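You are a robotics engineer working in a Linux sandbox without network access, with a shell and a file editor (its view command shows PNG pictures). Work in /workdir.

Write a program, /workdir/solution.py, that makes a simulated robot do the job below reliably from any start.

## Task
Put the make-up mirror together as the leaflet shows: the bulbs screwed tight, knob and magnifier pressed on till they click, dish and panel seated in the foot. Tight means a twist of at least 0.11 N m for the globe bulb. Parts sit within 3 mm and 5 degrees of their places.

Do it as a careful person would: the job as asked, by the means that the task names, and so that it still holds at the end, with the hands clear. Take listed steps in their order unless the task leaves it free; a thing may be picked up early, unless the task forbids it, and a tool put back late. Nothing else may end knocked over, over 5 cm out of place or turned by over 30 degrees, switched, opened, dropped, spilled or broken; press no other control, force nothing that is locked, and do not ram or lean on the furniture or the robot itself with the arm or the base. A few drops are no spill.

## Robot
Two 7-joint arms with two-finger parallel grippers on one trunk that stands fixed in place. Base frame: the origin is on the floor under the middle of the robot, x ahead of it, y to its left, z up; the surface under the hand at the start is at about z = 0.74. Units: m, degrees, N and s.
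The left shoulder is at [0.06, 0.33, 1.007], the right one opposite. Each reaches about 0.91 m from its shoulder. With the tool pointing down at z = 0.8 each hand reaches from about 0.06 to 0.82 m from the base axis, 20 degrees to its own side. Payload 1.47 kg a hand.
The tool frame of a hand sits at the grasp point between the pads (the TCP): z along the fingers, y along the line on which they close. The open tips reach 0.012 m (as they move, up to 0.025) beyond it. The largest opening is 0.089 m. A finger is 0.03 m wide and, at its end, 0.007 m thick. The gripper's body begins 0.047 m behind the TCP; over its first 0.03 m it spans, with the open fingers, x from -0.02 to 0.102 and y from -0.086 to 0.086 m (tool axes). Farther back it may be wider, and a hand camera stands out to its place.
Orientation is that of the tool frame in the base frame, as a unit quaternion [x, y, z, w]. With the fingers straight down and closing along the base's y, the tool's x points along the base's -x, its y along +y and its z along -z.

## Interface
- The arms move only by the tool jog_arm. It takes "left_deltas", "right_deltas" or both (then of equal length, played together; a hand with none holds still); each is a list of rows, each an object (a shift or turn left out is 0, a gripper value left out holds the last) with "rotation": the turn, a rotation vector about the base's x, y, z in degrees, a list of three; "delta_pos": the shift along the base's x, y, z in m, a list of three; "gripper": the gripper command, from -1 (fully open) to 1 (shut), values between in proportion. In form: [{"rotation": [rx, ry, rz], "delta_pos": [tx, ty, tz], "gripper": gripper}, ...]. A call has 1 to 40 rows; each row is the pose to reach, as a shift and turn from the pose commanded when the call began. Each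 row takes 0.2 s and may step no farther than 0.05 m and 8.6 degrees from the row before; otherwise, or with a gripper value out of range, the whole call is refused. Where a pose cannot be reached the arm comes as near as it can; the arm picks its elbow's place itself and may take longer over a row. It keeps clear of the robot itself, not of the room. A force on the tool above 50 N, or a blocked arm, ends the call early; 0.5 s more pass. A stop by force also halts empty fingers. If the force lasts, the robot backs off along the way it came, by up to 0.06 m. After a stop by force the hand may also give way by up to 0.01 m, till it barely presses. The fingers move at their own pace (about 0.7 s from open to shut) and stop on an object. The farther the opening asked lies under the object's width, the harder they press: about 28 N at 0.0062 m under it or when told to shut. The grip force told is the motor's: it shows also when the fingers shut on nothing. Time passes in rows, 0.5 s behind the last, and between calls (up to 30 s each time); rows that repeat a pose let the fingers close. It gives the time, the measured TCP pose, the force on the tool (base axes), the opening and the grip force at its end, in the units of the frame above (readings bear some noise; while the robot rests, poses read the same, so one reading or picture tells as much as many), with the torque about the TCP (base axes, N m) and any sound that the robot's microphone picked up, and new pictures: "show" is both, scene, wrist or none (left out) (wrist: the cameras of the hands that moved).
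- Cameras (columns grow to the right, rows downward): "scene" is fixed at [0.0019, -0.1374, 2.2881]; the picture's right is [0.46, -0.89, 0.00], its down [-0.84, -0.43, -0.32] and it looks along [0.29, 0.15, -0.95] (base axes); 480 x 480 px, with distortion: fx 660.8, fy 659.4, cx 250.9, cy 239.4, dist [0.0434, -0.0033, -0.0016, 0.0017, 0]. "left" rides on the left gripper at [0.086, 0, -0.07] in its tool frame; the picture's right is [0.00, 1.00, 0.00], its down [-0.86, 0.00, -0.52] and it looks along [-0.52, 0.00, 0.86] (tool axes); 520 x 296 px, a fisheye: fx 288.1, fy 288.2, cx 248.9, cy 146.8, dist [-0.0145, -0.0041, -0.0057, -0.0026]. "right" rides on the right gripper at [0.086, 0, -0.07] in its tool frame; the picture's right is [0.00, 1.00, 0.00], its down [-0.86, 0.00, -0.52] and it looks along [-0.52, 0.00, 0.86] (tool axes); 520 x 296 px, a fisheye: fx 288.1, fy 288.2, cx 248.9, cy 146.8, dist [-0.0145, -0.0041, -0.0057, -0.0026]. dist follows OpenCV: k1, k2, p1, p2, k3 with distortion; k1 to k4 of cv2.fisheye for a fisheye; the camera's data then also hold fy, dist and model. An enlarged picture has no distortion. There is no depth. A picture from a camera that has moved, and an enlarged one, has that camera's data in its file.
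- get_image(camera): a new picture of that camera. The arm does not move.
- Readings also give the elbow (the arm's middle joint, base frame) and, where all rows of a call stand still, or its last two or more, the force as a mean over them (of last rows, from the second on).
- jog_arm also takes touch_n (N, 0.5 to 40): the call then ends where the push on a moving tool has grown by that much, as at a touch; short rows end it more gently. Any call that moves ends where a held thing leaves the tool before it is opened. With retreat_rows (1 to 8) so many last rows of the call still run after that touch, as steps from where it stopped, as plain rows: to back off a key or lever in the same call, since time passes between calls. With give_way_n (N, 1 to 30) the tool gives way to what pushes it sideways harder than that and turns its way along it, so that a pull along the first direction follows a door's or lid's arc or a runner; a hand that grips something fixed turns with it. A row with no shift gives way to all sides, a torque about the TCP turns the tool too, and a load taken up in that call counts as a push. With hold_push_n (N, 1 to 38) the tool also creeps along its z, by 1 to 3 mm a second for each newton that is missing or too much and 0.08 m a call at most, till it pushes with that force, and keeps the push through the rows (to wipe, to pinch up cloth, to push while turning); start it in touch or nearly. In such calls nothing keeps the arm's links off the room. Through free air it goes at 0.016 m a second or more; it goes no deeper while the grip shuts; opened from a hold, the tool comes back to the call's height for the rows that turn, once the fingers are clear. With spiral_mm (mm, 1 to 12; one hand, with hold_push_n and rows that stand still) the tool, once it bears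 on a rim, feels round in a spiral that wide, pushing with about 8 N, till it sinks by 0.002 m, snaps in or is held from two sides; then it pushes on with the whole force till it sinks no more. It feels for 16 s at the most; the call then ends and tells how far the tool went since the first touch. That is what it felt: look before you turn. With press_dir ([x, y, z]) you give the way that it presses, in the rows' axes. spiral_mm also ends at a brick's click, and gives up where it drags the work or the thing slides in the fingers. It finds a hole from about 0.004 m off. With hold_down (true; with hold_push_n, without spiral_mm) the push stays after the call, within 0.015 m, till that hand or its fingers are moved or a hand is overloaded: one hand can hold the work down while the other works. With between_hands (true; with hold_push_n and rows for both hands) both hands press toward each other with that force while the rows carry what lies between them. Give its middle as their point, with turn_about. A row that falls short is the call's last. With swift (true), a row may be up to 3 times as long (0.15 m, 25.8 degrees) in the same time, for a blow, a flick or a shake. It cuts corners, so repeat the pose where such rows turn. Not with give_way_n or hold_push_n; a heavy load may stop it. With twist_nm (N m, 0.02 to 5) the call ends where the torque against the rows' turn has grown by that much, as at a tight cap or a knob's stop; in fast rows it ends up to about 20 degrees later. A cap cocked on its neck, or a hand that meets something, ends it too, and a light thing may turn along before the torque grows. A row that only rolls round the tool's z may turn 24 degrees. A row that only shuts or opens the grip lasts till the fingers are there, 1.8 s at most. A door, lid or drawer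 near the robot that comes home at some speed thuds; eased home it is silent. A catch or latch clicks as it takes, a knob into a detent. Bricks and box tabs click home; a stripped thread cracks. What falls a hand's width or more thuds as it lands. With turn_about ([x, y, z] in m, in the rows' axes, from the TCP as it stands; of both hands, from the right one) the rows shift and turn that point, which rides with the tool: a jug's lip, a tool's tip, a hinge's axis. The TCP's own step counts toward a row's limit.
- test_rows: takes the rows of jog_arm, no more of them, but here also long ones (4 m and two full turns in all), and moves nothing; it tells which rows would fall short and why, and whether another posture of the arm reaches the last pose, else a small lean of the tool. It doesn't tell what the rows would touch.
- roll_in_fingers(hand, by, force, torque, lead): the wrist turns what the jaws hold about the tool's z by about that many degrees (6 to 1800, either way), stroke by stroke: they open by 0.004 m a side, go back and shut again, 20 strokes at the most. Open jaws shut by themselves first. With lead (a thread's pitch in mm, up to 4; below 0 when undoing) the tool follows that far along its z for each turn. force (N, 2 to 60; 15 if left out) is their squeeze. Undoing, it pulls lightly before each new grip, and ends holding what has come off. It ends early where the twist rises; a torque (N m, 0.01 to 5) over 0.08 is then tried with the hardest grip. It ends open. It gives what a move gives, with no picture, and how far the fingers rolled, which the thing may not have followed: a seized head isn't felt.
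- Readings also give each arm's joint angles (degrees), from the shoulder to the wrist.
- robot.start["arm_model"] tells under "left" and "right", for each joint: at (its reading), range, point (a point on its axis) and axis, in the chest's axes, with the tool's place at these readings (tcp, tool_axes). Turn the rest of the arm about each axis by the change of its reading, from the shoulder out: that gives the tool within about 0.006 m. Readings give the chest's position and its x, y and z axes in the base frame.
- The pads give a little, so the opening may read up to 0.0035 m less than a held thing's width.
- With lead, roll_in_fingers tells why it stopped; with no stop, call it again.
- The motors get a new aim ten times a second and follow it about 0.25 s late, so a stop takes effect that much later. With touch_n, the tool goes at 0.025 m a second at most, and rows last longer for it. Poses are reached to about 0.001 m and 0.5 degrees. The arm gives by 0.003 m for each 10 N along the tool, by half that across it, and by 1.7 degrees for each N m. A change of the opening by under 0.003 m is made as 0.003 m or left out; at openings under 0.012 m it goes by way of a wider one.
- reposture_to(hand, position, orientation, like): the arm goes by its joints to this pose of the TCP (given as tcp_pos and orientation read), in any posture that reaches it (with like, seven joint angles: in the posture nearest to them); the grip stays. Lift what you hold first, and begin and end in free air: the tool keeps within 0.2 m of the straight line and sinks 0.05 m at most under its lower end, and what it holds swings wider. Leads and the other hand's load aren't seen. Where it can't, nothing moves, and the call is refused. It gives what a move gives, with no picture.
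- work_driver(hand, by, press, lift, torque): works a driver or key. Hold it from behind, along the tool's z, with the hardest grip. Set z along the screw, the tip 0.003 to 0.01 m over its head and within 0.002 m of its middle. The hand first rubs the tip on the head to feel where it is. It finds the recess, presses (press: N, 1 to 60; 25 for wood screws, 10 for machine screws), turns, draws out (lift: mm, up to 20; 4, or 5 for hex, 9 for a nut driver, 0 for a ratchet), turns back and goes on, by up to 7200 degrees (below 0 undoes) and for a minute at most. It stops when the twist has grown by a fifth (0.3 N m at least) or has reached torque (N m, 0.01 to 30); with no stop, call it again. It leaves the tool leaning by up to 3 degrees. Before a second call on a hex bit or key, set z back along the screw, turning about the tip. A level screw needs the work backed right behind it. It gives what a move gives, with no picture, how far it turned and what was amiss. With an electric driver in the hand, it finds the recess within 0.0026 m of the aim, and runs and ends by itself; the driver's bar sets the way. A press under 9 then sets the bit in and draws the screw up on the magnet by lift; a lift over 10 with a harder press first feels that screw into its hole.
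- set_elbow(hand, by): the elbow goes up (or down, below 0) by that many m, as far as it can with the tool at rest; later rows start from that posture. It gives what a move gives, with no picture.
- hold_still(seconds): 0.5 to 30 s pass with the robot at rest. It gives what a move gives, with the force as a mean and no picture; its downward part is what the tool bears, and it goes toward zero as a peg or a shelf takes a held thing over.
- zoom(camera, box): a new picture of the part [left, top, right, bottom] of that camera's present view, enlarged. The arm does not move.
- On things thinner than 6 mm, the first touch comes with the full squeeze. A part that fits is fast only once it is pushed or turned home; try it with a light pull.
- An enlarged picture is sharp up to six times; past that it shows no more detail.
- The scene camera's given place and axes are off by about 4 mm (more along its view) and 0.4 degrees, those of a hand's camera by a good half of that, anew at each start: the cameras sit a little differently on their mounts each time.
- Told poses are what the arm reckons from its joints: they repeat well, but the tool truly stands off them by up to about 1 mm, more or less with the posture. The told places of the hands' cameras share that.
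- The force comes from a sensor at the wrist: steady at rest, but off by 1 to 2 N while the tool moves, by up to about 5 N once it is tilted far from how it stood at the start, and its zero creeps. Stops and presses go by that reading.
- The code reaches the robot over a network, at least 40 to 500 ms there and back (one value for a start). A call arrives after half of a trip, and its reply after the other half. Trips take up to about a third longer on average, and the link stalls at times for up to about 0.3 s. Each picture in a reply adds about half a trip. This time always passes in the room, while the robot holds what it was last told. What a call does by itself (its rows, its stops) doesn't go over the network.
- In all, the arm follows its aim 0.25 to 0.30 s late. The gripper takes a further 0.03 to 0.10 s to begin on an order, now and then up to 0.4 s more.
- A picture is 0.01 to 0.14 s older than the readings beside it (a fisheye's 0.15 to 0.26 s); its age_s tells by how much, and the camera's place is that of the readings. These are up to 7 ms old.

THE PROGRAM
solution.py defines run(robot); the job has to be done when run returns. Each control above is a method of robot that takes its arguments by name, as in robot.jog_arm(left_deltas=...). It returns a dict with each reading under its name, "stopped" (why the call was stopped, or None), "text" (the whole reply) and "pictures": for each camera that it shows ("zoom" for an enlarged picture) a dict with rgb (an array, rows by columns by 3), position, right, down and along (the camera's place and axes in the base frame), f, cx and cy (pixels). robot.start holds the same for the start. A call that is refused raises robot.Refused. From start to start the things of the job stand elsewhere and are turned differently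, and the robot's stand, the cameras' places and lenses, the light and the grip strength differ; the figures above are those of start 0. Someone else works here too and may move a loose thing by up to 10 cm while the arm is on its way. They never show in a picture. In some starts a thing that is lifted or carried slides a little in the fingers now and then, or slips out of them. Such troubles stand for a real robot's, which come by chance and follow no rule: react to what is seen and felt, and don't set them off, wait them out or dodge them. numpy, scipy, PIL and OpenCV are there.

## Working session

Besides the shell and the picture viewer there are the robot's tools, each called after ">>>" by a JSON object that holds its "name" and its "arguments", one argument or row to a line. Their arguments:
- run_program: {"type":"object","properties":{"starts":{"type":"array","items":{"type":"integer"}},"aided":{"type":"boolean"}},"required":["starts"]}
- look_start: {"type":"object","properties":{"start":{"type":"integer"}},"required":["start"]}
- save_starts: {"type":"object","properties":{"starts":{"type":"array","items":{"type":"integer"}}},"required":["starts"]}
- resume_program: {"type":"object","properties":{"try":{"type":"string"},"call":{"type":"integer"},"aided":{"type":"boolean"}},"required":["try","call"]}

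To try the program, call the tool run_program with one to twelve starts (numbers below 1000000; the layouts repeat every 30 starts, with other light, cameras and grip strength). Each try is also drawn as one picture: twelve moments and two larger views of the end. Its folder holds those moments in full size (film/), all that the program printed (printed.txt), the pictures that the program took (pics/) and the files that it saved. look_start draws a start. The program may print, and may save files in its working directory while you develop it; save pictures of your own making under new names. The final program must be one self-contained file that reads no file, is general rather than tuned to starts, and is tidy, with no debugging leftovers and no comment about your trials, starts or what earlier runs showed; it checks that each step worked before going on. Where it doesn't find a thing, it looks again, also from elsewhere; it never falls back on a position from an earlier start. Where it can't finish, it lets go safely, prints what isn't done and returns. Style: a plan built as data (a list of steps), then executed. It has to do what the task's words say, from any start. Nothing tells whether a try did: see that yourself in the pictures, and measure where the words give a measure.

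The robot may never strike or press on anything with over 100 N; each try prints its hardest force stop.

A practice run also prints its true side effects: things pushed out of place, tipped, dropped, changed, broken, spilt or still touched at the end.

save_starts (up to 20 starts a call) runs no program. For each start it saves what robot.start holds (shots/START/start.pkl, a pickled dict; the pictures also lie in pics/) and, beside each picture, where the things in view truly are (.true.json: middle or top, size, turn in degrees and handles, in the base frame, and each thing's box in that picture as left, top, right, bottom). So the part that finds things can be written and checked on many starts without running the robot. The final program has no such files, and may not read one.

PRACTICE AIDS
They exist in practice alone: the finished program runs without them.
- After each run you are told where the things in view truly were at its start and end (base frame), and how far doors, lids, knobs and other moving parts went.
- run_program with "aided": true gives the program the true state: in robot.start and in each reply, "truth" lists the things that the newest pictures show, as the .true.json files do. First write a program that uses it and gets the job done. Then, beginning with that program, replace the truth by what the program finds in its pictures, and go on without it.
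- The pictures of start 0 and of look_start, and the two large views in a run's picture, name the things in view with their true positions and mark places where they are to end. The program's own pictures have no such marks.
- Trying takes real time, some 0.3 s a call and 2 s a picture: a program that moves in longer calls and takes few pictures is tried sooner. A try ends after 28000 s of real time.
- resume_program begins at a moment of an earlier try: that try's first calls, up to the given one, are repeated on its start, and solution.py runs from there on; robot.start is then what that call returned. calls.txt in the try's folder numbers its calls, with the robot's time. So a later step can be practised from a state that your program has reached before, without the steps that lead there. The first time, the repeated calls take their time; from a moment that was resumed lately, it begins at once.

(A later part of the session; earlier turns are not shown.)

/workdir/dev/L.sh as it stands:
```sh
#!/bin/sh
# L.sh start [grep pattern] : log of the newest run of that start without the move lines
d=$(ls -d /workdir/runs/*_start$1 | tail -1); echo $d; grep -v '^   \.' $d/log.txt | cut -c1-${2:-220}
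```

```bash
cd /workdir/dev; sed -n '/step 2 /,/step 3 /p' ../runs/031_start10/log.txt | cut -c1-260 | sed -n '14,60p'; sed -n '/step 5 /,/step 6 /p' ../runs/031_start10/log.txt | cut -c1-260 | sed -n '22,90p'
```

```text
   .83 130s r jog [0.4199 -0.2308 0.7744] w0.0249 F [-0.5 0.2 0.5] Tz0.00 j7 -165 
   .84 131s r jog [0.4192 -0.2312 0.7940] w0.0249 F [-0.2 -0.1 -0.2] Tz0.01 j7 -165 
   .85 132s r jog [0.4202 -0.2310 0.8396] w0.0249 F [-0.2 -0.3 -0.5] Tz0.01 j7 -165 
  measure  #87 knob [0.4205 -0.2310 0.8258] d [-0.3 -0.1 0.1] rot [0.00 -0.00 1.00] m [0.99 0.99 0.99 0.99 0.72 0.99] seen [0.77]
   .88 136s r rep [0.5641 0.0633 0.8414] w0.0249 F [-0.1 0.1 -0.4] Tz0.01 [37 40 2 81 -2 59 -141] 
  look  #90 foot [0.5942 0.0989 0.7750] d [-0.0 0.2 -0.0] rot [0.0 0.0 -0.4] m [0.95 0.95] seen [0.76]
  measure  #91 knob [0.5641 0.0629 0.8285] d [0.4 -0.0 -0.2] rot [0.00 0.00 1.00] m [0.94 0.94 0.84 0.84 0.74 0.94] seen [0.77]
   .92 139s r jog [0.5639 0.0631 0.8179] w0.0249 F [-0.1 0.0 -0.3] Tz0.01 j7 -140 
   .93 141s r jog [0.5646 0.0634 0.8147] w0.0249 F [0.1 -0.1 0.4] Tz0.01 j7 -140 {'touch_n': 4} STOP
   .94 144s r jog [0.5652 0.0640 0.8145] w0.0249 F [-2.4 -1.9 8.3] Tz0.01 j7 -140 {'hold_push_n': 8}
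   .95 160s r jog [0.5661 0.0641 0.8128] w0.0249 F [-2.0 -2.4 8.8] Tz-0.01 j7 -139 {'hold_push_n': 9, 'spiral_mm': 4} the right tool went since the first touch: [0.0008, 0.0002, -0.0016]
   .96 161s r jog [0.5647 0.0642 0.8128] w0.0249 F [1.0 0.1 4.9] Tz0.01 j7 -139 
   .97 162s r jog [0.5646 0.0640 0.8128] w0.0249 F [0.2 0.8 3.8] Tz0.01 j7 -139 
   .98 164s r jog [0.5644 0.0638 0.8128] w0.0249 F [-0.1 0.0 0.6] Tz0.01 j7 -139 {'touch_n': 4} STOP
  insert knob lead 0.008 short 6.5 lateral [0.7 0.5 0.0] calls 7
!! put the knob on its shaft: the knob does not go into its place
   .100 166s r jog [0.5641 0.0623 0.8416] w0.0249 F [-0.4 0.1 -0.2] Tz-0.00 j7 -140 
  measure  #102 knob [0.5643 0.0624 0.8294] d [-0.0 0.2 -1.2] rot [0.02 0.01 1.00] m [0.94 0.94 0.84 0.84 0.37 0.94] seen [0.77]
   .103 169s r rep [0.5637 0.0638 0.8406] w0.0249 F [-0.3 -0.1 -0.2] Tz0.00 [38 40 1 81 -3 59 -79] 
  look  #105 foot [0.5947 0.0986 0.7750] d [0.5 -0.3 0.0] rot [0.0 -0.0 -0.0] m [0.93 0.93] seen [0.86]
  measure  #106 knob [0.5646 0.0634 0.8292] d [-0.2 0.4 -0.5] rot [-0.01 0.00 1.00] m [0.92 0.91 0.92 0.92 0.47 0.91] seen [0.77]
   .107 172s r jog [0.5629 0.0624 0.8157] w0.0249 F [-0.2 0.0 0.2] Tz0.00 j7 -79 
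   .108 173s r jog [0.5643 0.0628 0.8173] w0.0249 F [-0.1 -0.1 0.0] Tz0.00 j7 -80 
   .109 175s r jog [0.5648 0.0637 0.8130] w0.0249 F [-0.2 -0.2 0.5] Tz0.00 j7 -79 {'touch_n': 4} STOP
   .110 178s r jog [0.5655 0.0645 0.8128] w0.0249 F [-1.9 -1.5 8.1] Tz-0.00 j7 -79 {'hold_push_n': 8}
   .111 185s r jog [0.5622 0.0644 0.8064] w0.0249 F [0.1 -0.2 2.1] Tz0.01 j7 -78 {'hold_push_n': 9, 'spiral_mm': 4} the right tool went since the first touch: [-0.0034, -0.0002, -0.0065] stopped in row 3 (right hand): it sank and bears again, or is held from t
  insert knob lead 0.008 short 1.9 lateral [-1.4 1.3 0.0] calls 5
   .112 186s r jog [0.5630 0.0640 0.8056] w0.0340 F [-0.1 0.5 0.2] Tz0.01 j7 -78 
   .113 187s r jog [0.5631 0.0636 0.8407] w0.0340 F [-0.2 0.2 0.1] Tz0.01 j7 -78 
  look  #115 foot [0.5943 0.0987 0.7750] d [-0.4 0.1 0.0] rot [-0.0 -0.0 -0.1] m [0.95 0.95] seen [0.90]
  confirm  #116 knob [0.5638 0.0630 0.7950] d [0.0 0.0 0.0] rot [-0.00 -0.00 1.00] m [0.91 0.91] seen [1.00]
== step 3 press the knob till it clicks at call 116 188s real 221
   .178 288s l rep [0.6083 0.1985 0.9854] w0.0181 F [0.5 0.7 -5.0] Tz-0.01 [-26 35 16 100 74 94 -133] 
  rate aim_camera 48 options cost 1.7 0.3s [0.43 0.23 -0.87] [-0.90 0.11 -0.42]
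   .179 295s r rep [0.4506 0.0641 0.9593] w0.0428 F [0.0 0.5 0.2] Tz0.02 [30 2 16 127 -24 25 -111] 
  rate aim_camera 48 options cost 1.1 0.2s [0.87 0.39 -0.30] [0.49 -0.69 0.53]
   .182 299s r rep [0.4647 -0.0216 0.9180] w0.0428 F [0.4 0.5 0.8] Tz0.00 [28 -2 15 148 -152 41 -140] 
  measure  #184 foot [0.5943 0.0997 0.7741] d [1.0 0.8 -0.9] rot [0.0 -0.0 0.0] m [0.93 0.93] seen [0.64]
  measure  #184 panel [0.5996 0.0993 0.9441] d [1.1 0.8 -1.0] rot [0.5 -0.4 0.1] m [0.86 0.86 0.29 0.30 0.24 0.86] seen [0.65]
   .185 303s l jog [0.6087 0.2001 0.9693] w0.0181 F [0.1 0.4 -4.8] Tz-0.03 j7 -135 
   .186 304s l jog [0.6087 0.1999 0.9692] w0.0181 F [0.2 0.5 -4.7] Tz-0.03 j7 -135 
  measure  #188 panel [0.5995 0.0990 0.9291] d [-0.0 -0.8 -0.3] rot [0.0 -0.0 0.0] m [0.85 0.85] seen [0.67]
   .189 306s l jog [0.6087 0.2001 0.9660] w0.0181 F [0.3 0.5 -4.7] Tz-0.01 j7 -135 
   .190 307s l jog [0.6088 0.2000 0.9670] w0.0181 F [0.2 0.5 -4.8] Tz-0.01 j7 -135 
   .191 311s l jog [0.6097 0.2015 0.9398] w0.0181 F [0.1 -0.1 -3.0] Tz0.02 j7 -137 {'touch_n': 6} STOP
   .192 315s l jog [0.6093 0.2006 0.9395] w0.0181 F [-0.1 1.1 3.0] Tz-0.02 j7 -137 {'hold_push_n': 8}
   .193 315s l jog [0.6094 0.2006 0.9395] w0.0181 F [0.6 0.9 1.9] Tz0.11 j7 -137 
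   .194 316s l jog [0.6093 0.2004 0.9399] w0.0181 F [0.9 -0.3 -2.1] Tz0.13 j7 -137 
   .195 318s l jog [0.6103 0.2010 0.9400] w0.0181 F [1.3 0.4 -0.8] Tz0.18 j7 -137 {'touch_n': 6} STOP
  insert panel lead 0.027 short 6.7 lateral [0.6 -0.2 0.0] calls 7
!! seat the panel: the panel does not go into its slot
   .197 320s l jog [0.6086 0.1988 0.9863] w0.0181 F [0.5 0.8 -4.8] Tz0.01 j7 -132 
   .198 321s l rep [0.6088 0.2000 0.9851] w0.0181 F [0.3 0.5 -4.8] Tz-0.02 [-26 36 16 99 74 94 -133] 
  rate aim_camera 48 options cost 1.1 0.1s [0.43 0.23 -0.87] [-0.90 0.11 -0.42]
   .199 325s r rep [0.4520 0.0648 0.9577] w0.0428 F [0.5 0.5 0.5] Tz0.01 [29 2 17 127 -24 25 -111] 
  rate aim_camera 48 options cost 1.3 0.2s [-0.01 0.69 -0.72] [-0.97 -0.19 -0.17]
   .202 330s r rep [0.4855 -0.0416 0.9912] w0.0428 F [0.6 0.4 0.8] Tz0.00 [20 -2 10 120 16 49 19] 
   .203 333s r rep [0.5294 -0.0431 0.9475] w0.0428 F [0.1 0.2 0.6] Tz-0.01 [15 9 3 118 56 52 148] 
  measure  #205 foot [0.5923 0.1005 0.7751] d [-2.1 0.9 1.0] rot [-0.0 0.0 0.4] m [0.91 0.91] seen [0.77]
  measure  #205 panel [0.5982 0.0986 0.9399] d [-0.9 -1.1 -4.6] rot [0.3 0.1 0.3] m [0.86 0.86 0.35 0.31 0.26 0.86] seen [0.59]
   .206 336s l jog [0.6077 0.2036 0.9742] w0.0181 F [0.3 0.6 -4.8] Tz-0.01 j7 -135 
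   .207 337s l jog [0.6075 0.2019 0.9740] w0.0181 F [0.3 0.6 -5.0] Tz-0.02 j7 -135 
  measure  #209 panel [0.5980 0.0994 0.9299] d [0.0 -0.2 -0.3] rot [0.1 0.0 0.0] m [0.83 0.83] seen [0.59]
   .210 339s l jog [0.6069 0.2032 0.9719] w0.0181 F [0.2 0.6 -4.9] Tz-0.02 j7 -134 
   .211 340s l jog [0.6079 0.2031 0.9717] w0.0181 F [0.3 0.6 -4.9] Tz-0.02 j7 -134 
   .212 345s l jog [0.6082 0.2026 0.9402] w0.0181 F [0.9 0.1 -3.1] Tz0.07 j7 -137 {'touch_n': 6} STOP
  insert panel lead 0.027 short -0.2 lateral [0.4 -0.4 0.0] calls 3
   .213 346s l jog [0.6082 0.2026 0.9403] w0.0376 F [0.4 0.7 -0.4] Tz-0.02 j7 -137 
   .214 348s l jog [0.6084 0.2627 0.9391] w0.0376 F [0.3 0.4 -0.3] Tz-0.02 j7 -136 
== step 6 steady the mirror at call 214 348s real 396
```

```bash
cd /workdir/dev; ./L.sh 15 200 | sed -n '/step 12 /,/step 13 /p'; ./L.sh 3 200 | sed -n '/step 1 /,/step 2 /p'; ./L.sh 12 200 | sed -n '/step 4 /,/step 5 /p'; grep -h "tight after" ../runs/031*/log.txt | awk '{print $3}' | sort -n | tr '\n' ' '
```

```text
== step 12 screw in bulb 6 at call 712 1121s real 1635
  rate aim_camera 96 options cost 1.1 0.1s [0.59 -0.69 -0.42] [0.40 -0.20 0.90]
  look  #716 bulb [0.3822 -0.3108 0.7565] d [0.0 -0.2 0.0] rot [0.84 0.54 0.04] m [0.39 0.41 0.42 0.32 0.33 0.63] seen [1.00]
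  rate take 33 options cost inf 1.0s
  rate take 33 options cost 15.8 1.1s [0.67 0.20 -0.72] [-0.53 -0.55 -0.65]
  look  #721 bulb [0.3822 -0.3107 0.7566] d [-0.0 0.1 0.1] rot [0.82 0.56 0.07] m [0.37 0.42 0.37 0.37 0.34 0.76] seen [1.00]
  measure  #728 bulb [0.3609 -0.3160 0.8167] d [-2.0 0.1 1.9] rot [0.82 0.57 0.07] m [0.85 0.85 0.85 0.57 0.20 0.85] seen [0.78]
  rate stand_up 144 options cost 4.1 1.1s [0.55 0.57 -0.61] [0.43 0.43 0.79]
   REFUSED reposture_to was refused: it found no way there; nothing moved [6 -32 2 176 135 10 17] [32 -10 0 162 154 26 -164] [0.373 -0.113 0.829]
  measure  #732 tray [0.3889 -0.1133 0.7570] d [1.2 0.5 0.0] rot [0.0 -0.0 0.1] m [0.93 0.92] seen [0.66]
  measure  #733 bulb [0.3870 -0.0989 0.8241] d [1.1 -0.0 -0.2] rot [-0.00 0.00 -1.00] m [0.93 0.93 0.93 0.93 0.93 0.93] seen [0.78]
  insert bulb lead 0.007 short -3.4 lateral [0.7 1.0 0.0] calls 5
  rate take 120 options cost 1.1 0.4s [0.00 0.00 -1.00] [-0.97 -0.26 0.00]
  look  #746 bulb [0.3899 -0.0964 0.7795] d [1.8 2.0 -0.0] rot [0.00 0.00 -1.00] m [0.82 0.80 0.82 0.80 0.80 0.80] seen [1.00]
  measure  #754 bulb [0.3881 -0.0983 0.8425] d [-0.2 0.1 1.3] rot [0.02 -0.00 -1.00] m [0.78 0.79 0.78 0.78 0.40 0.78] seen [0.85]
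   REFUSED reposture_to was refused: it found no way there; nothing moved [28 -0 16 138 -28 59 -167] [81 36 -15 137 -131 79 -165] [0.434 0.060 0.817]
  measure  #759 panel [0.4713 0.1662 0.8958] d [-0.5 0.5 -0.8] rot [-0.0 -0.0 -0.0] m [0.89 0.89] seen [0.13]
  measure  #760 bulb [0.4502 0.0655 0.8170] d [0.1 0.1 -0.2] rot [0.94 0.34 0.00] m [0.80 0.81 0.83 0.83 0.25 0.83] seen [0.85]
  insert bulb lead 0.004 short -1.3 lateral [0.0 -0.1 -0.3] calls 3
!! screw in bulb 6: the hand has no room to turn the bulb
  rate aim_camera 48 options cost 1.2 0.2s [0.83 0.46 -0.33] [0.56 -0.67 0.48]
  rate aim_camera 48 options cost 0.9 0.2s [0.32 0.38 -0.87] [-0.89 -0.20 -0.41]
  measure  #783 panel [0.4716 0.1667 0.8961] d [0.3 0.5 0.4] rot [-0.0 0.4 0.1] m [0.82 0.82 0.82 0.30 0.34] seen [0.45]
!! screw in bulb 6: the hand has no room to turn the bulb
  rate aim_camera 48 options cost 1.5 0.3s [0.74 0.56 -0.37] [0.67 -0.62 0.41]
  rate aim_camera 48 options cost 1.0 0.1s [0.27 0.61 -0.75] [-0.96 0.17 -0.21]
  measure  #792 panel [0.4715 0.1667 0.8961] d [-0.0 0.0 -0.1] rot [-0.0 -0.1 0.1] m [0.81 0.81 0.81 0.25 0.30] seen [0.46]
!! screw in bulb 6: the hand has no room to turn the bulb
  rate aim_camera 48 options cost 1.4 0.3s [0.83 0.46 -0.33] [0.56 -0.67 0.48]
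  rate aim_camera 48 options cost 0.9 0.1s [0.32 0.38 -0.87] [-0.89 -0.20 -0.41]
  measure  #801 panel [0.4720 0.1670 0.8958] d [0.4 0.2 -0.2] rot [0.0 0.1 0.1] m [0.85 0.85 0.85 0.24 0.36] seen [0.41]
!! screw in bulb 6: the hand has no room to turn the bulb
  rate aim_camera 48 options cost 1.4 0.3s [0.83 0.46 -0.33] [0.56 -0.67 0.48]
  rate aim_camera 48 options cost 0.9 0.2s [0.32 0.39 -0.87] [-0.89 -0.20 -0.41]
  measure  #810 panel [0.4717 0.1669 0.8959] d [-0.3 -0.1 0.1] rot [0.0 -0.0 -0.1] m [0.82 0.82 0.82 0.25 0.35] seen [0.44]
  tight after 987
== step 13 put the magnifier on its peg at call 968 1461s real 2166
== step 1 stand the foot facing the robot at call 32 29s real 53
  look  #37 foot [0.4608 0.1175 0.7750] d [0.8 0.9 -0.0] rot [-0.0 0.0 0.1] m [0.93 0.93] seen [0.95]
  look  #40 foot [0.4608 0.1174 0.7750] d [0.0 -0.1 0.0] rot [-0.0 -0.0 0.0] m [0.87 0.87] seen [0.88]
!! stand the foot facing the robot: the left hand was stopped: stopped in row 1 (left hand): the held thing left the tool; the commanded pose is now the measured one
  look  #55 foot [0.5165 0.1310 0.7750] d [-1.2 -1.0 0.0] rot [-0.0 -0.0 0.1] m [0.95 0.95] seen [0.95]
  look  #58 foot [0.5163 0.1312 0.7750] d [-0.2 0.2 0.0] rot [0.0 -0.0 -0.0] m [0.93 0.93] seen [0.88]
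  look  #70 foot [0.5174 0.1319 0.7750] d [-0.2 -0.1 -0.0] rot [-0.0 -0.0 0.3] m [0.95 0.95] seen [0.85]
== step 2 put the knob on its shaft at call 71 109s real 141
== step 4 seat the dish at call 90 162s real 178
  rate aim_camera 96 options cost 0.6 0.6s [-0.22 -0.40 -0.89] [0.74 -0.66 0.11]
  look  #94 magnifier [0.5745 -0.2787 0.7540] d [0.3 -0.2 0.0] rot [0.00 -0.00 1.00] m [0.79 0.79] seen [1.00]
  look  #95 dish [0.4978 -0.3003 0.7640] d [0.1 -0.5 -0.0] rot [-0.0 -0.0 0.2] m [0.77 0.77] seen [0.97]
  rate take 90 options cost 0.8 0.1s [0.00 0.00 -1.00] [-0.44 -0.90 0.00]
  look FAIL #100 dish [0.4978 -0.3003 0.7640] d [0.0 0.0 0.0] rot [0.0 0.0 0.0] m [0.03] seen [1.00]
!! seat the dish: the dish is not where it was
  look  #106 dish [0.5230 -0.3732 0.7640] d [-1.1 1.1 0.0] rot [0.0 0.0 -0.1] m [0.71 0.71] seen [0.96]
  stock 2s wall -0.514 dish [0.523 -0.373 0.764] 59
  rate aim_camera 96 options cost 0.9 0.3s [0.28 0.00 -0.96] [0.96 0.00 0.28]
  look  #110 dish [0.5233 -0.3723 0.7640] d [0.3 0.9 0.0] rot [0.0 -0.0 -0.3] m [0.78 0.78] seen [1.00]
  rate take 90 options cost 0.7 0.1s [0.00 0.00 -1.00] [0.52 0.85 0.00]
  look  #114 dish [0.5228 -0.3727 0.7640] d [-0.5 -0.4 0.0] rot [-0.0 0.0 -0.3] m [0.65 0.65] seen [1.00]
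  measure  #121 dish [0.5237 -0.3726 0.8291] d [-0.1 0.8 0.2] rot [-1.1 -0.3 -2.0] m [0.54 0.48 0.53 0.54 0.44 0.53] seen [0.90]
  look  #125 foot [0.4966 0.1632 0.7750] d [0.3 -1.0 0.0] rot [-0.0 0.0 -0.2] m [0.94 0.94] seen [0.52]
  measure  #126 dish [0.4557 0.1872 0.8274] d [0.4 -0.3 -0.2] rot [-0.5 0.0 -0.4] m [0.62 0.62 0.61 0.61 0.44 0.61] seen [0.87]
  insert dish lead 0.007 short 0.2 lateral [-0.2 1.0 0.0] calls 6
  look  #136 foot [0.4964 0.1635 0.7750] d [-0.1 0.3 -0.0] rot [-0.0 -0.0 -0.1] m [0.93 0.93] seen [0.55]
  confirm  #137 dish [0.4558 0.1869 0.7920] d [0.0 0.0 0.0] rot [0.0 0.0 0.0] m [0.76 0.52] seen [0.86]
== step 5 seat the panel at call 137 245s real 250
954 975 987 993 1020 1026 1030 1033 1033 1041 1041 1042 1042 1046 1052 1053 1053 1055 1055 1057 1057 1058 1059 1059 1059 1062 1064 1064 1064 1064 1065 1065 1066 1066 1066 1067 1068 1068 1069 1069 1069 1070 1070 1070 1071 1073 1074 1074 1074 1076 1078 1078 1079 1079 1079 1079 1080 1081 1092 1122 
```

```bash
cd /workdir/dev; sed -n '/#760 bulb/,$p' ../runs/031_start15/log.txt | cut -c1-170 | grep -v "rate \|measure" | head -75; for s in 5 14 3 8 10 12 13 15 17 19; do echo -n "$s: "; grep "== step" ../runs/031_start$s/log.txt | awk '{for(i=1;i<=NF;i++) if($i=="call") c=$(i+1); printf "%d ", c-p; p=c}'; echo; done
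```

```text
   .761 1195s r jog [0.4496 0.0667 0.8165] w0.0317 F [-0.6 0.4 -1.2] Tz0.03 j7 -165 
   .762 1196s r jog [0.4495 0.0665 0.8151] w0.0317 F [-0.9 0.6 -1.4] Tz0.03 j7 -165 
   .763 1198s r jog [0.4587 0.0699 0.8158] w0.0317 F [-1.0 0.2 -1.1] Tz0.03 j7 -165 {'touch_n': 2.5} STOP
  insert bulb lead 0.004 short -1.3 lateral [0.0 -0.1 -0.3] calls 3
   .764 1199s r jog [0.4589 0.0701 0.8158] w0.0317 F [-1.6 -0.3 -1.3] Tz0.04 j7 -165 
   .765 1200s r jog [0.4590 0.0701 0.8158] w0.0317 F [-3.6 -0.2 -0.6] Tz0.03 j7 -165 
   .766 1204s r jog [0.4599 0.0707 0.8165] w0.0317 F [-4.6 -0.6 1.7] Tz0.00 j7 -82 
   .767 1205s r jog [0.4597 0.0707 0.8165] w0.0317 F [0.0 1.4 1.1] Tz0.04 j7 -82 
   .768 1206s r jog [0.4593 0.0706 0.8164] w0.0317 F [3.5 4.1 -0.5] Tz0.02 j7 -82 
   .769 1207s r jog [0.4593 0.0706 0.8164] w0.0317 F [0.5 1.7 1.4] Tz0.03 j7 -82 
   .770 1207s r jog [0.4595 0.0706 0.8165] w0.0317 F [-0.4 0.8 0.4] Tz0.04 j7 -82 
   .771 1208s r jog [0.4594 0.0708 0.8166] w0.0317 F [0.3 -0.1 -2.5] Tz0.03 j7 -82 
   .772 1209s r jog [0.4598 0.0711 0.8165] w0.0317 F [-1.7 -0.7 -2.0] Tz-0.01 j7 -82 
   .773 1210s r jog [0.4599 0.0712 0.8171] w0.0403 F [-1.0 0.3 -1.2] Tz0.02 j7 -81 
!! screw in bulb 6: the hand has no room to turn the bulb
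   .775 1214s r jog [0.4341 0.0600 0.8170] w0.0403 F [-0.8 0.5 -1.1] Tz0.02 j7 -166 
   .776 1215s l jog [0.4805 0.1705 1.0038] w0.0179 F [-0.7 0.8 3.5] Tz0.02 j7 131 
   .777 1216s l jog [0.4805 0.1705 1.0038] w0.0179 F [-0.3 -0.7 4.7] Tz-0.01 j7 131 
   .778 1218s r rep [0.3550 0.0345 0.9602] w0.0403 F [-0.7 0.5 -1.4] Tz0.03 [58 -15 2 153 -127 38 -155] 
   .781 1222s r rep [0.3502 0.0817 1.0002] w0.0403 F [-0.2 0.4 -0.8] Tz-0.00 [55 -12 0 136 -6 27 -136] 
   .784 1227s r rep [0.4000 -0.0628 0.8841] w0.0403 F [-1.0 0.2 -1.0] Tz-0.04 [51 3 9 139 -67 60 -22] 
   .785 1230s r rep [0.4218 0.0565 0.8169] w0.0403 F [-0.9 0.5 -1.2] Tz0.03 [50 34 15 141 -139 90 110] 
!! screw in bulb 6: the hand has no room to turn the bulb
   .787 1237s r rep [0.3797 0.0193 0.9645] w0.0403 F [-0.4 0.4 -1.0] Tz0.03 [33 -17 16 149 -155 22 -131] 
   .790 1242s r rep [0.3537 0.0656 0.9913] w0.0403 F [-0.2 0.5 -0.8] Tz0.02 [37 -1 4 119 -142 -28 18] 
   .793 1247s r rep [0.4223 0.0566 0.8670] w0.0403 F [-0.8 0.2 -1.3] Tz0.03 [62 23 3 144 -136 81 80] 
   .794 1248s r rep [0.4227 0.0561 0.8169] w0.0403 F [-0.4 0.3 -1.3] Tz0.02 [64 33 1 140 -135 86 85] 
!! screw in bulb 6: the hand has no room to turn the bulb
   .796 1255s r rep [0.3556 0.0344 0.9611] w0.0403 F [-0.6 0.5 -1.2] Tz0.02 [57 -16 3 153 -128 38 -154] 
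   .799 1259s r rep [0.3505 0.0817 0.9997] w0.0403 F [-0.3 0.3 -0.6] Tz-0.01 [56 -12 -0 137 -6 26 -137] 
   .802 1264s r rep [0.3931 -0.0489 0.8830] w0.0403 F [-0.8 -0.1 -1.0] Tz-0.04 [55 3 6 139 -66 58 -49] 
   .803 1266s r rep [0.4221 0.0566 0.8162] w0.0403 F [-0.7 0.6 -1.5] Tz0.02 [65 33 1 140 -135 85 55] 
!! screw in bulb 6: the hand has no room to turn the bulb
   .805 1273s r rep [0.3561 0.0349 0.9608] w0.0403 F [-0.5 0.8 -1.1] Tz0.03 [59 -15 1 153 -128 38 -154] 
   .808 1277s r rep [0.3515 0.0817 0.9998] w0.0403 F [-0.3 0.4 -0.7] Tz-0.01 [55 -12 0 136 -6 26 -137] 
   .811 1281s r rep [0.3638 -0.0135 0.8374] w0.0403 F [-0.9 -0.1 -0.8] Tz-0.04 [80 9 -17 137 -61 49 -159] 
   .812 1282s r rep [0.4221 0.0565 0.8165] w0.0403 F [-0.7 0.5 -1.1] Tz0.03 [113 47 -44 136 -122 60 -168] 
   .813 1284s r jog [0.4604 0.0700 0.8164] w0.0403 F [-0.6 0.3 -1.1] Tz0.03 j7 -167 
   .814 1284s r jog [0.4600 0.0701 0.8164] w0.0403 F [-0.7 0.5 -1.3] Tz0.02 j7 -167 
   .815 1286s r jog [0.4599 0.0700 0.8165] w0.0328 F [-0.8 0.4 -1.4] Tz0.02 j7 -167 
   .816 1287s r jog [0.4602 0.0700 0.8165] w0.0328 F [-0.8 0.7 -1.1] Tz0.03 j7 -136 {'twist_nm': 0.15}
   .817 1288s r jog [0.4601 0.0700 0.8165] w0.0403 F [-0.9 0.6 -1.3] Tz0.03 j7 -136 
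   .818 1289s r jog [0.4596 0.0713 0.8167] w0.0403 F [-0.7 0.2 -1.1] Tz0.03 j7 -139 
   .819 1290s r jog [0.4602 0.0706 0.8163] w0.0403 F [-0.7 0.4 -1.1] Tz0.03 j7 -168 
   .820 1292s r jog [0.4601 0.0704 0.8163] w0.0328 F [-1.0 -0.3 -1.1] Tz0.02 j7 -168 
   .821 1293s r jog [0.4602 0.0705 0.8163] w0.0328 F [-0.9 0.0 -1.3] Tz0.03 j7 -136 {'twist_nm': 0.15}
   .822 1294s r jog [0.4602 0.0706 0.8164] w0.0400 F [-0.9 0.3 -1.2] Tz0.02 j7 -136 
   .823 1295s r jog [0.4607 0.0710 0.8162] w0.0400 F [-0.8 0.3 -1.0] Tz0.02 j7 -138 
   .824 1296s r jog [0.4608 0.0707 0.8168] w0.0403 F [-0.9 0.2 -1.2] Tz0.03 j7 -168 
   .825 1297s r jog [0.4604 0.0706 0.8167] w0.0323 F [-1.2 0.0 -1.2] Tz0.03 j7 -168 
   .826 1298s r jog [0.4606 0.0706 0.8167] w0.0323 F [-0.1 0.4 -1.4] Tz0.01 j7 -136 {'twist_nm': 0.15}
   .827 1300s r jog [0.4605 0.0706 0.8168] w0.0400 F [-0.6 0.3 -1.2] Tz0.03 j7 -136 
   .828 1300s r jog [0.4605 0.0705 0.8167] w0.0400 F [-0.6 0.2 -1.1] Tz0.03 j7 -139 
   .829 1301s r jog [0.4604 0.0705 0.8166] w0.0400 F [-0.6 0.1 -1.2] Tz0.02 j7 -168 
   .830 1302s r jog [0.4603 0.0705 0.8164] w0.0317 F [-1.0 0.1 -1.3] Tz0.02 j7 -168 
   .831 1304s r jog [0.4607 0.0707 0.8164] w0.0317 F [-0.7 0.0 -1.2] Tz0.06 j7 -136 {'twist_nm': 0.15}
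   .832 1305s r jog [0.4606 0.0706 0.8165] w0.0403 F [-0.8 0.1 -1.1] Tz0.04 j7 -136 
   .833 1306s r jog [0.4608 0.0720 0.8163] w0.0403 F [-0.7 0.2 -1.4] Tz0.03 j7 -139 
   .834 1307s r jog [0.4613 0.0710 0.8172] w0.0403 F [-0.8 0.5 -1.1] Tz0.04 j7 -168 
   .835 1308s r jog [0.4612 0.0707 0.8170] w0.0323 F [-1.0 -0.7 -1.3] Tz0.02 j7 -168 
   .836 1309s r jog [0.4614 0.0706 0.8170] w0.0323 F [-0.1 -1.7 -1.4] Tz0.01 j7 -136 {'twist_nm': 0.15}
   .837 1310s r jog [0.4613 0.0706 0.8170] w0.0397 F [-0.8 0.1 -1.3] Tz0.03 j7 -136 
   .838 1311s r jog [0.4608 0.0714 0.8169] w0.0397 F [-0.6 0.2 -1.1] Tz0.03 j7 -138 
   .839 1312s r jog [0.4615 0.0708 0.8175] w0.0397 F [-0.6 0.2 -1.1] Tz0.03 j7 -168 
   .840 1313s r jog [0.4612 0.0707 0.8164] w0.0328 F [-1.2 -0.4 -0.2] Tz0.02 j7 -168 
   .841 1315s r jog [0.4612 0.0710 0.8165] w0.0328 F [0.1 0.3 -1.3] Tz0.01 j7 -136 {'twist_nm': 0.15}
   .842 1316s r jog [0.4611 0.0709 0.8165] w0.0400 F [-0.6 0.0 -1.3] Tz0.03 j7 -136 
   .843 1316s r jog [0.4613 0.0707 0.8167] w0.0400 F [-0.8 0.2 -1.4] Tz0.03 j7 -139 
   .844 1318s r jog [0.4615 0.0708 0.8164] w0.0400 F [-0.5 0.2 -1.1] Tz0.03 j7 -168 
   .845 1319s r jog [0.4614 0.0709 0.8166] w0.0328 F [-0.8 0.0 -0.8] Tz0.02 j7 -168 
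   .846 1320s r jog [0.4616 0.0709 0.8166] w0.0328 F [-0.2 0.2 -1.3] Tz0.02 j7 -136 {'twist_nm': 0.15}
   .847 1321s r jog [0.4615 0.0709 0.8167] w0.0403 F [-0.5 0.1 -1.1] Tz0.02 j7 -136 
   .848 1322s r jog [0.4608 0.0717 0.8166] w0.0403 F [-0.6 0.4 -1.2] Tz0.02 j7 -139 
   .849 1323s r jog [0.4613 0.0713 0.8164] w0.0403 F [-0.8 0.2 -1.5] Tz0.02 j7 -168 
   .850 1324s r jog [0.4612 0.0712 0.8163] w0.0328 F [-0.7 -0.5 -1.5] Tz0.01 j7 -168 
5: 0 46 20 34 10 35 38 14 77 87 77 121 169 210 37 18 
14: 0 29 20 31 8 30 37 14 87 79 87 83 167 199 38 16 
3: 0 32 39 33 9 34 38 14 77 83 87 105 162 232 37 14 
8: 0 24 21 30 9 30 39 14 78 75 94 84 143 202 39 16 
10: 0 48 21 47 9 30 59 14 86 77 78 81 191 198 38 20 
12: 0 31 20 32 7 47 38 13 79 77 80 89 180 205 36 16 
13: 0 25 21 32 8 29 37 14 81 87 77 83 155 202 35 14 
15: 0 25 20 35 7 34 38 14 78 79 82 80 220 256 36 17 
17: 0 43 21 31 7 30 36 14 75 78 77 75 134 195 36 16 
19: 0 28 30 32 7 32 38 14 78 88 74 79 182 219 37 17 
```

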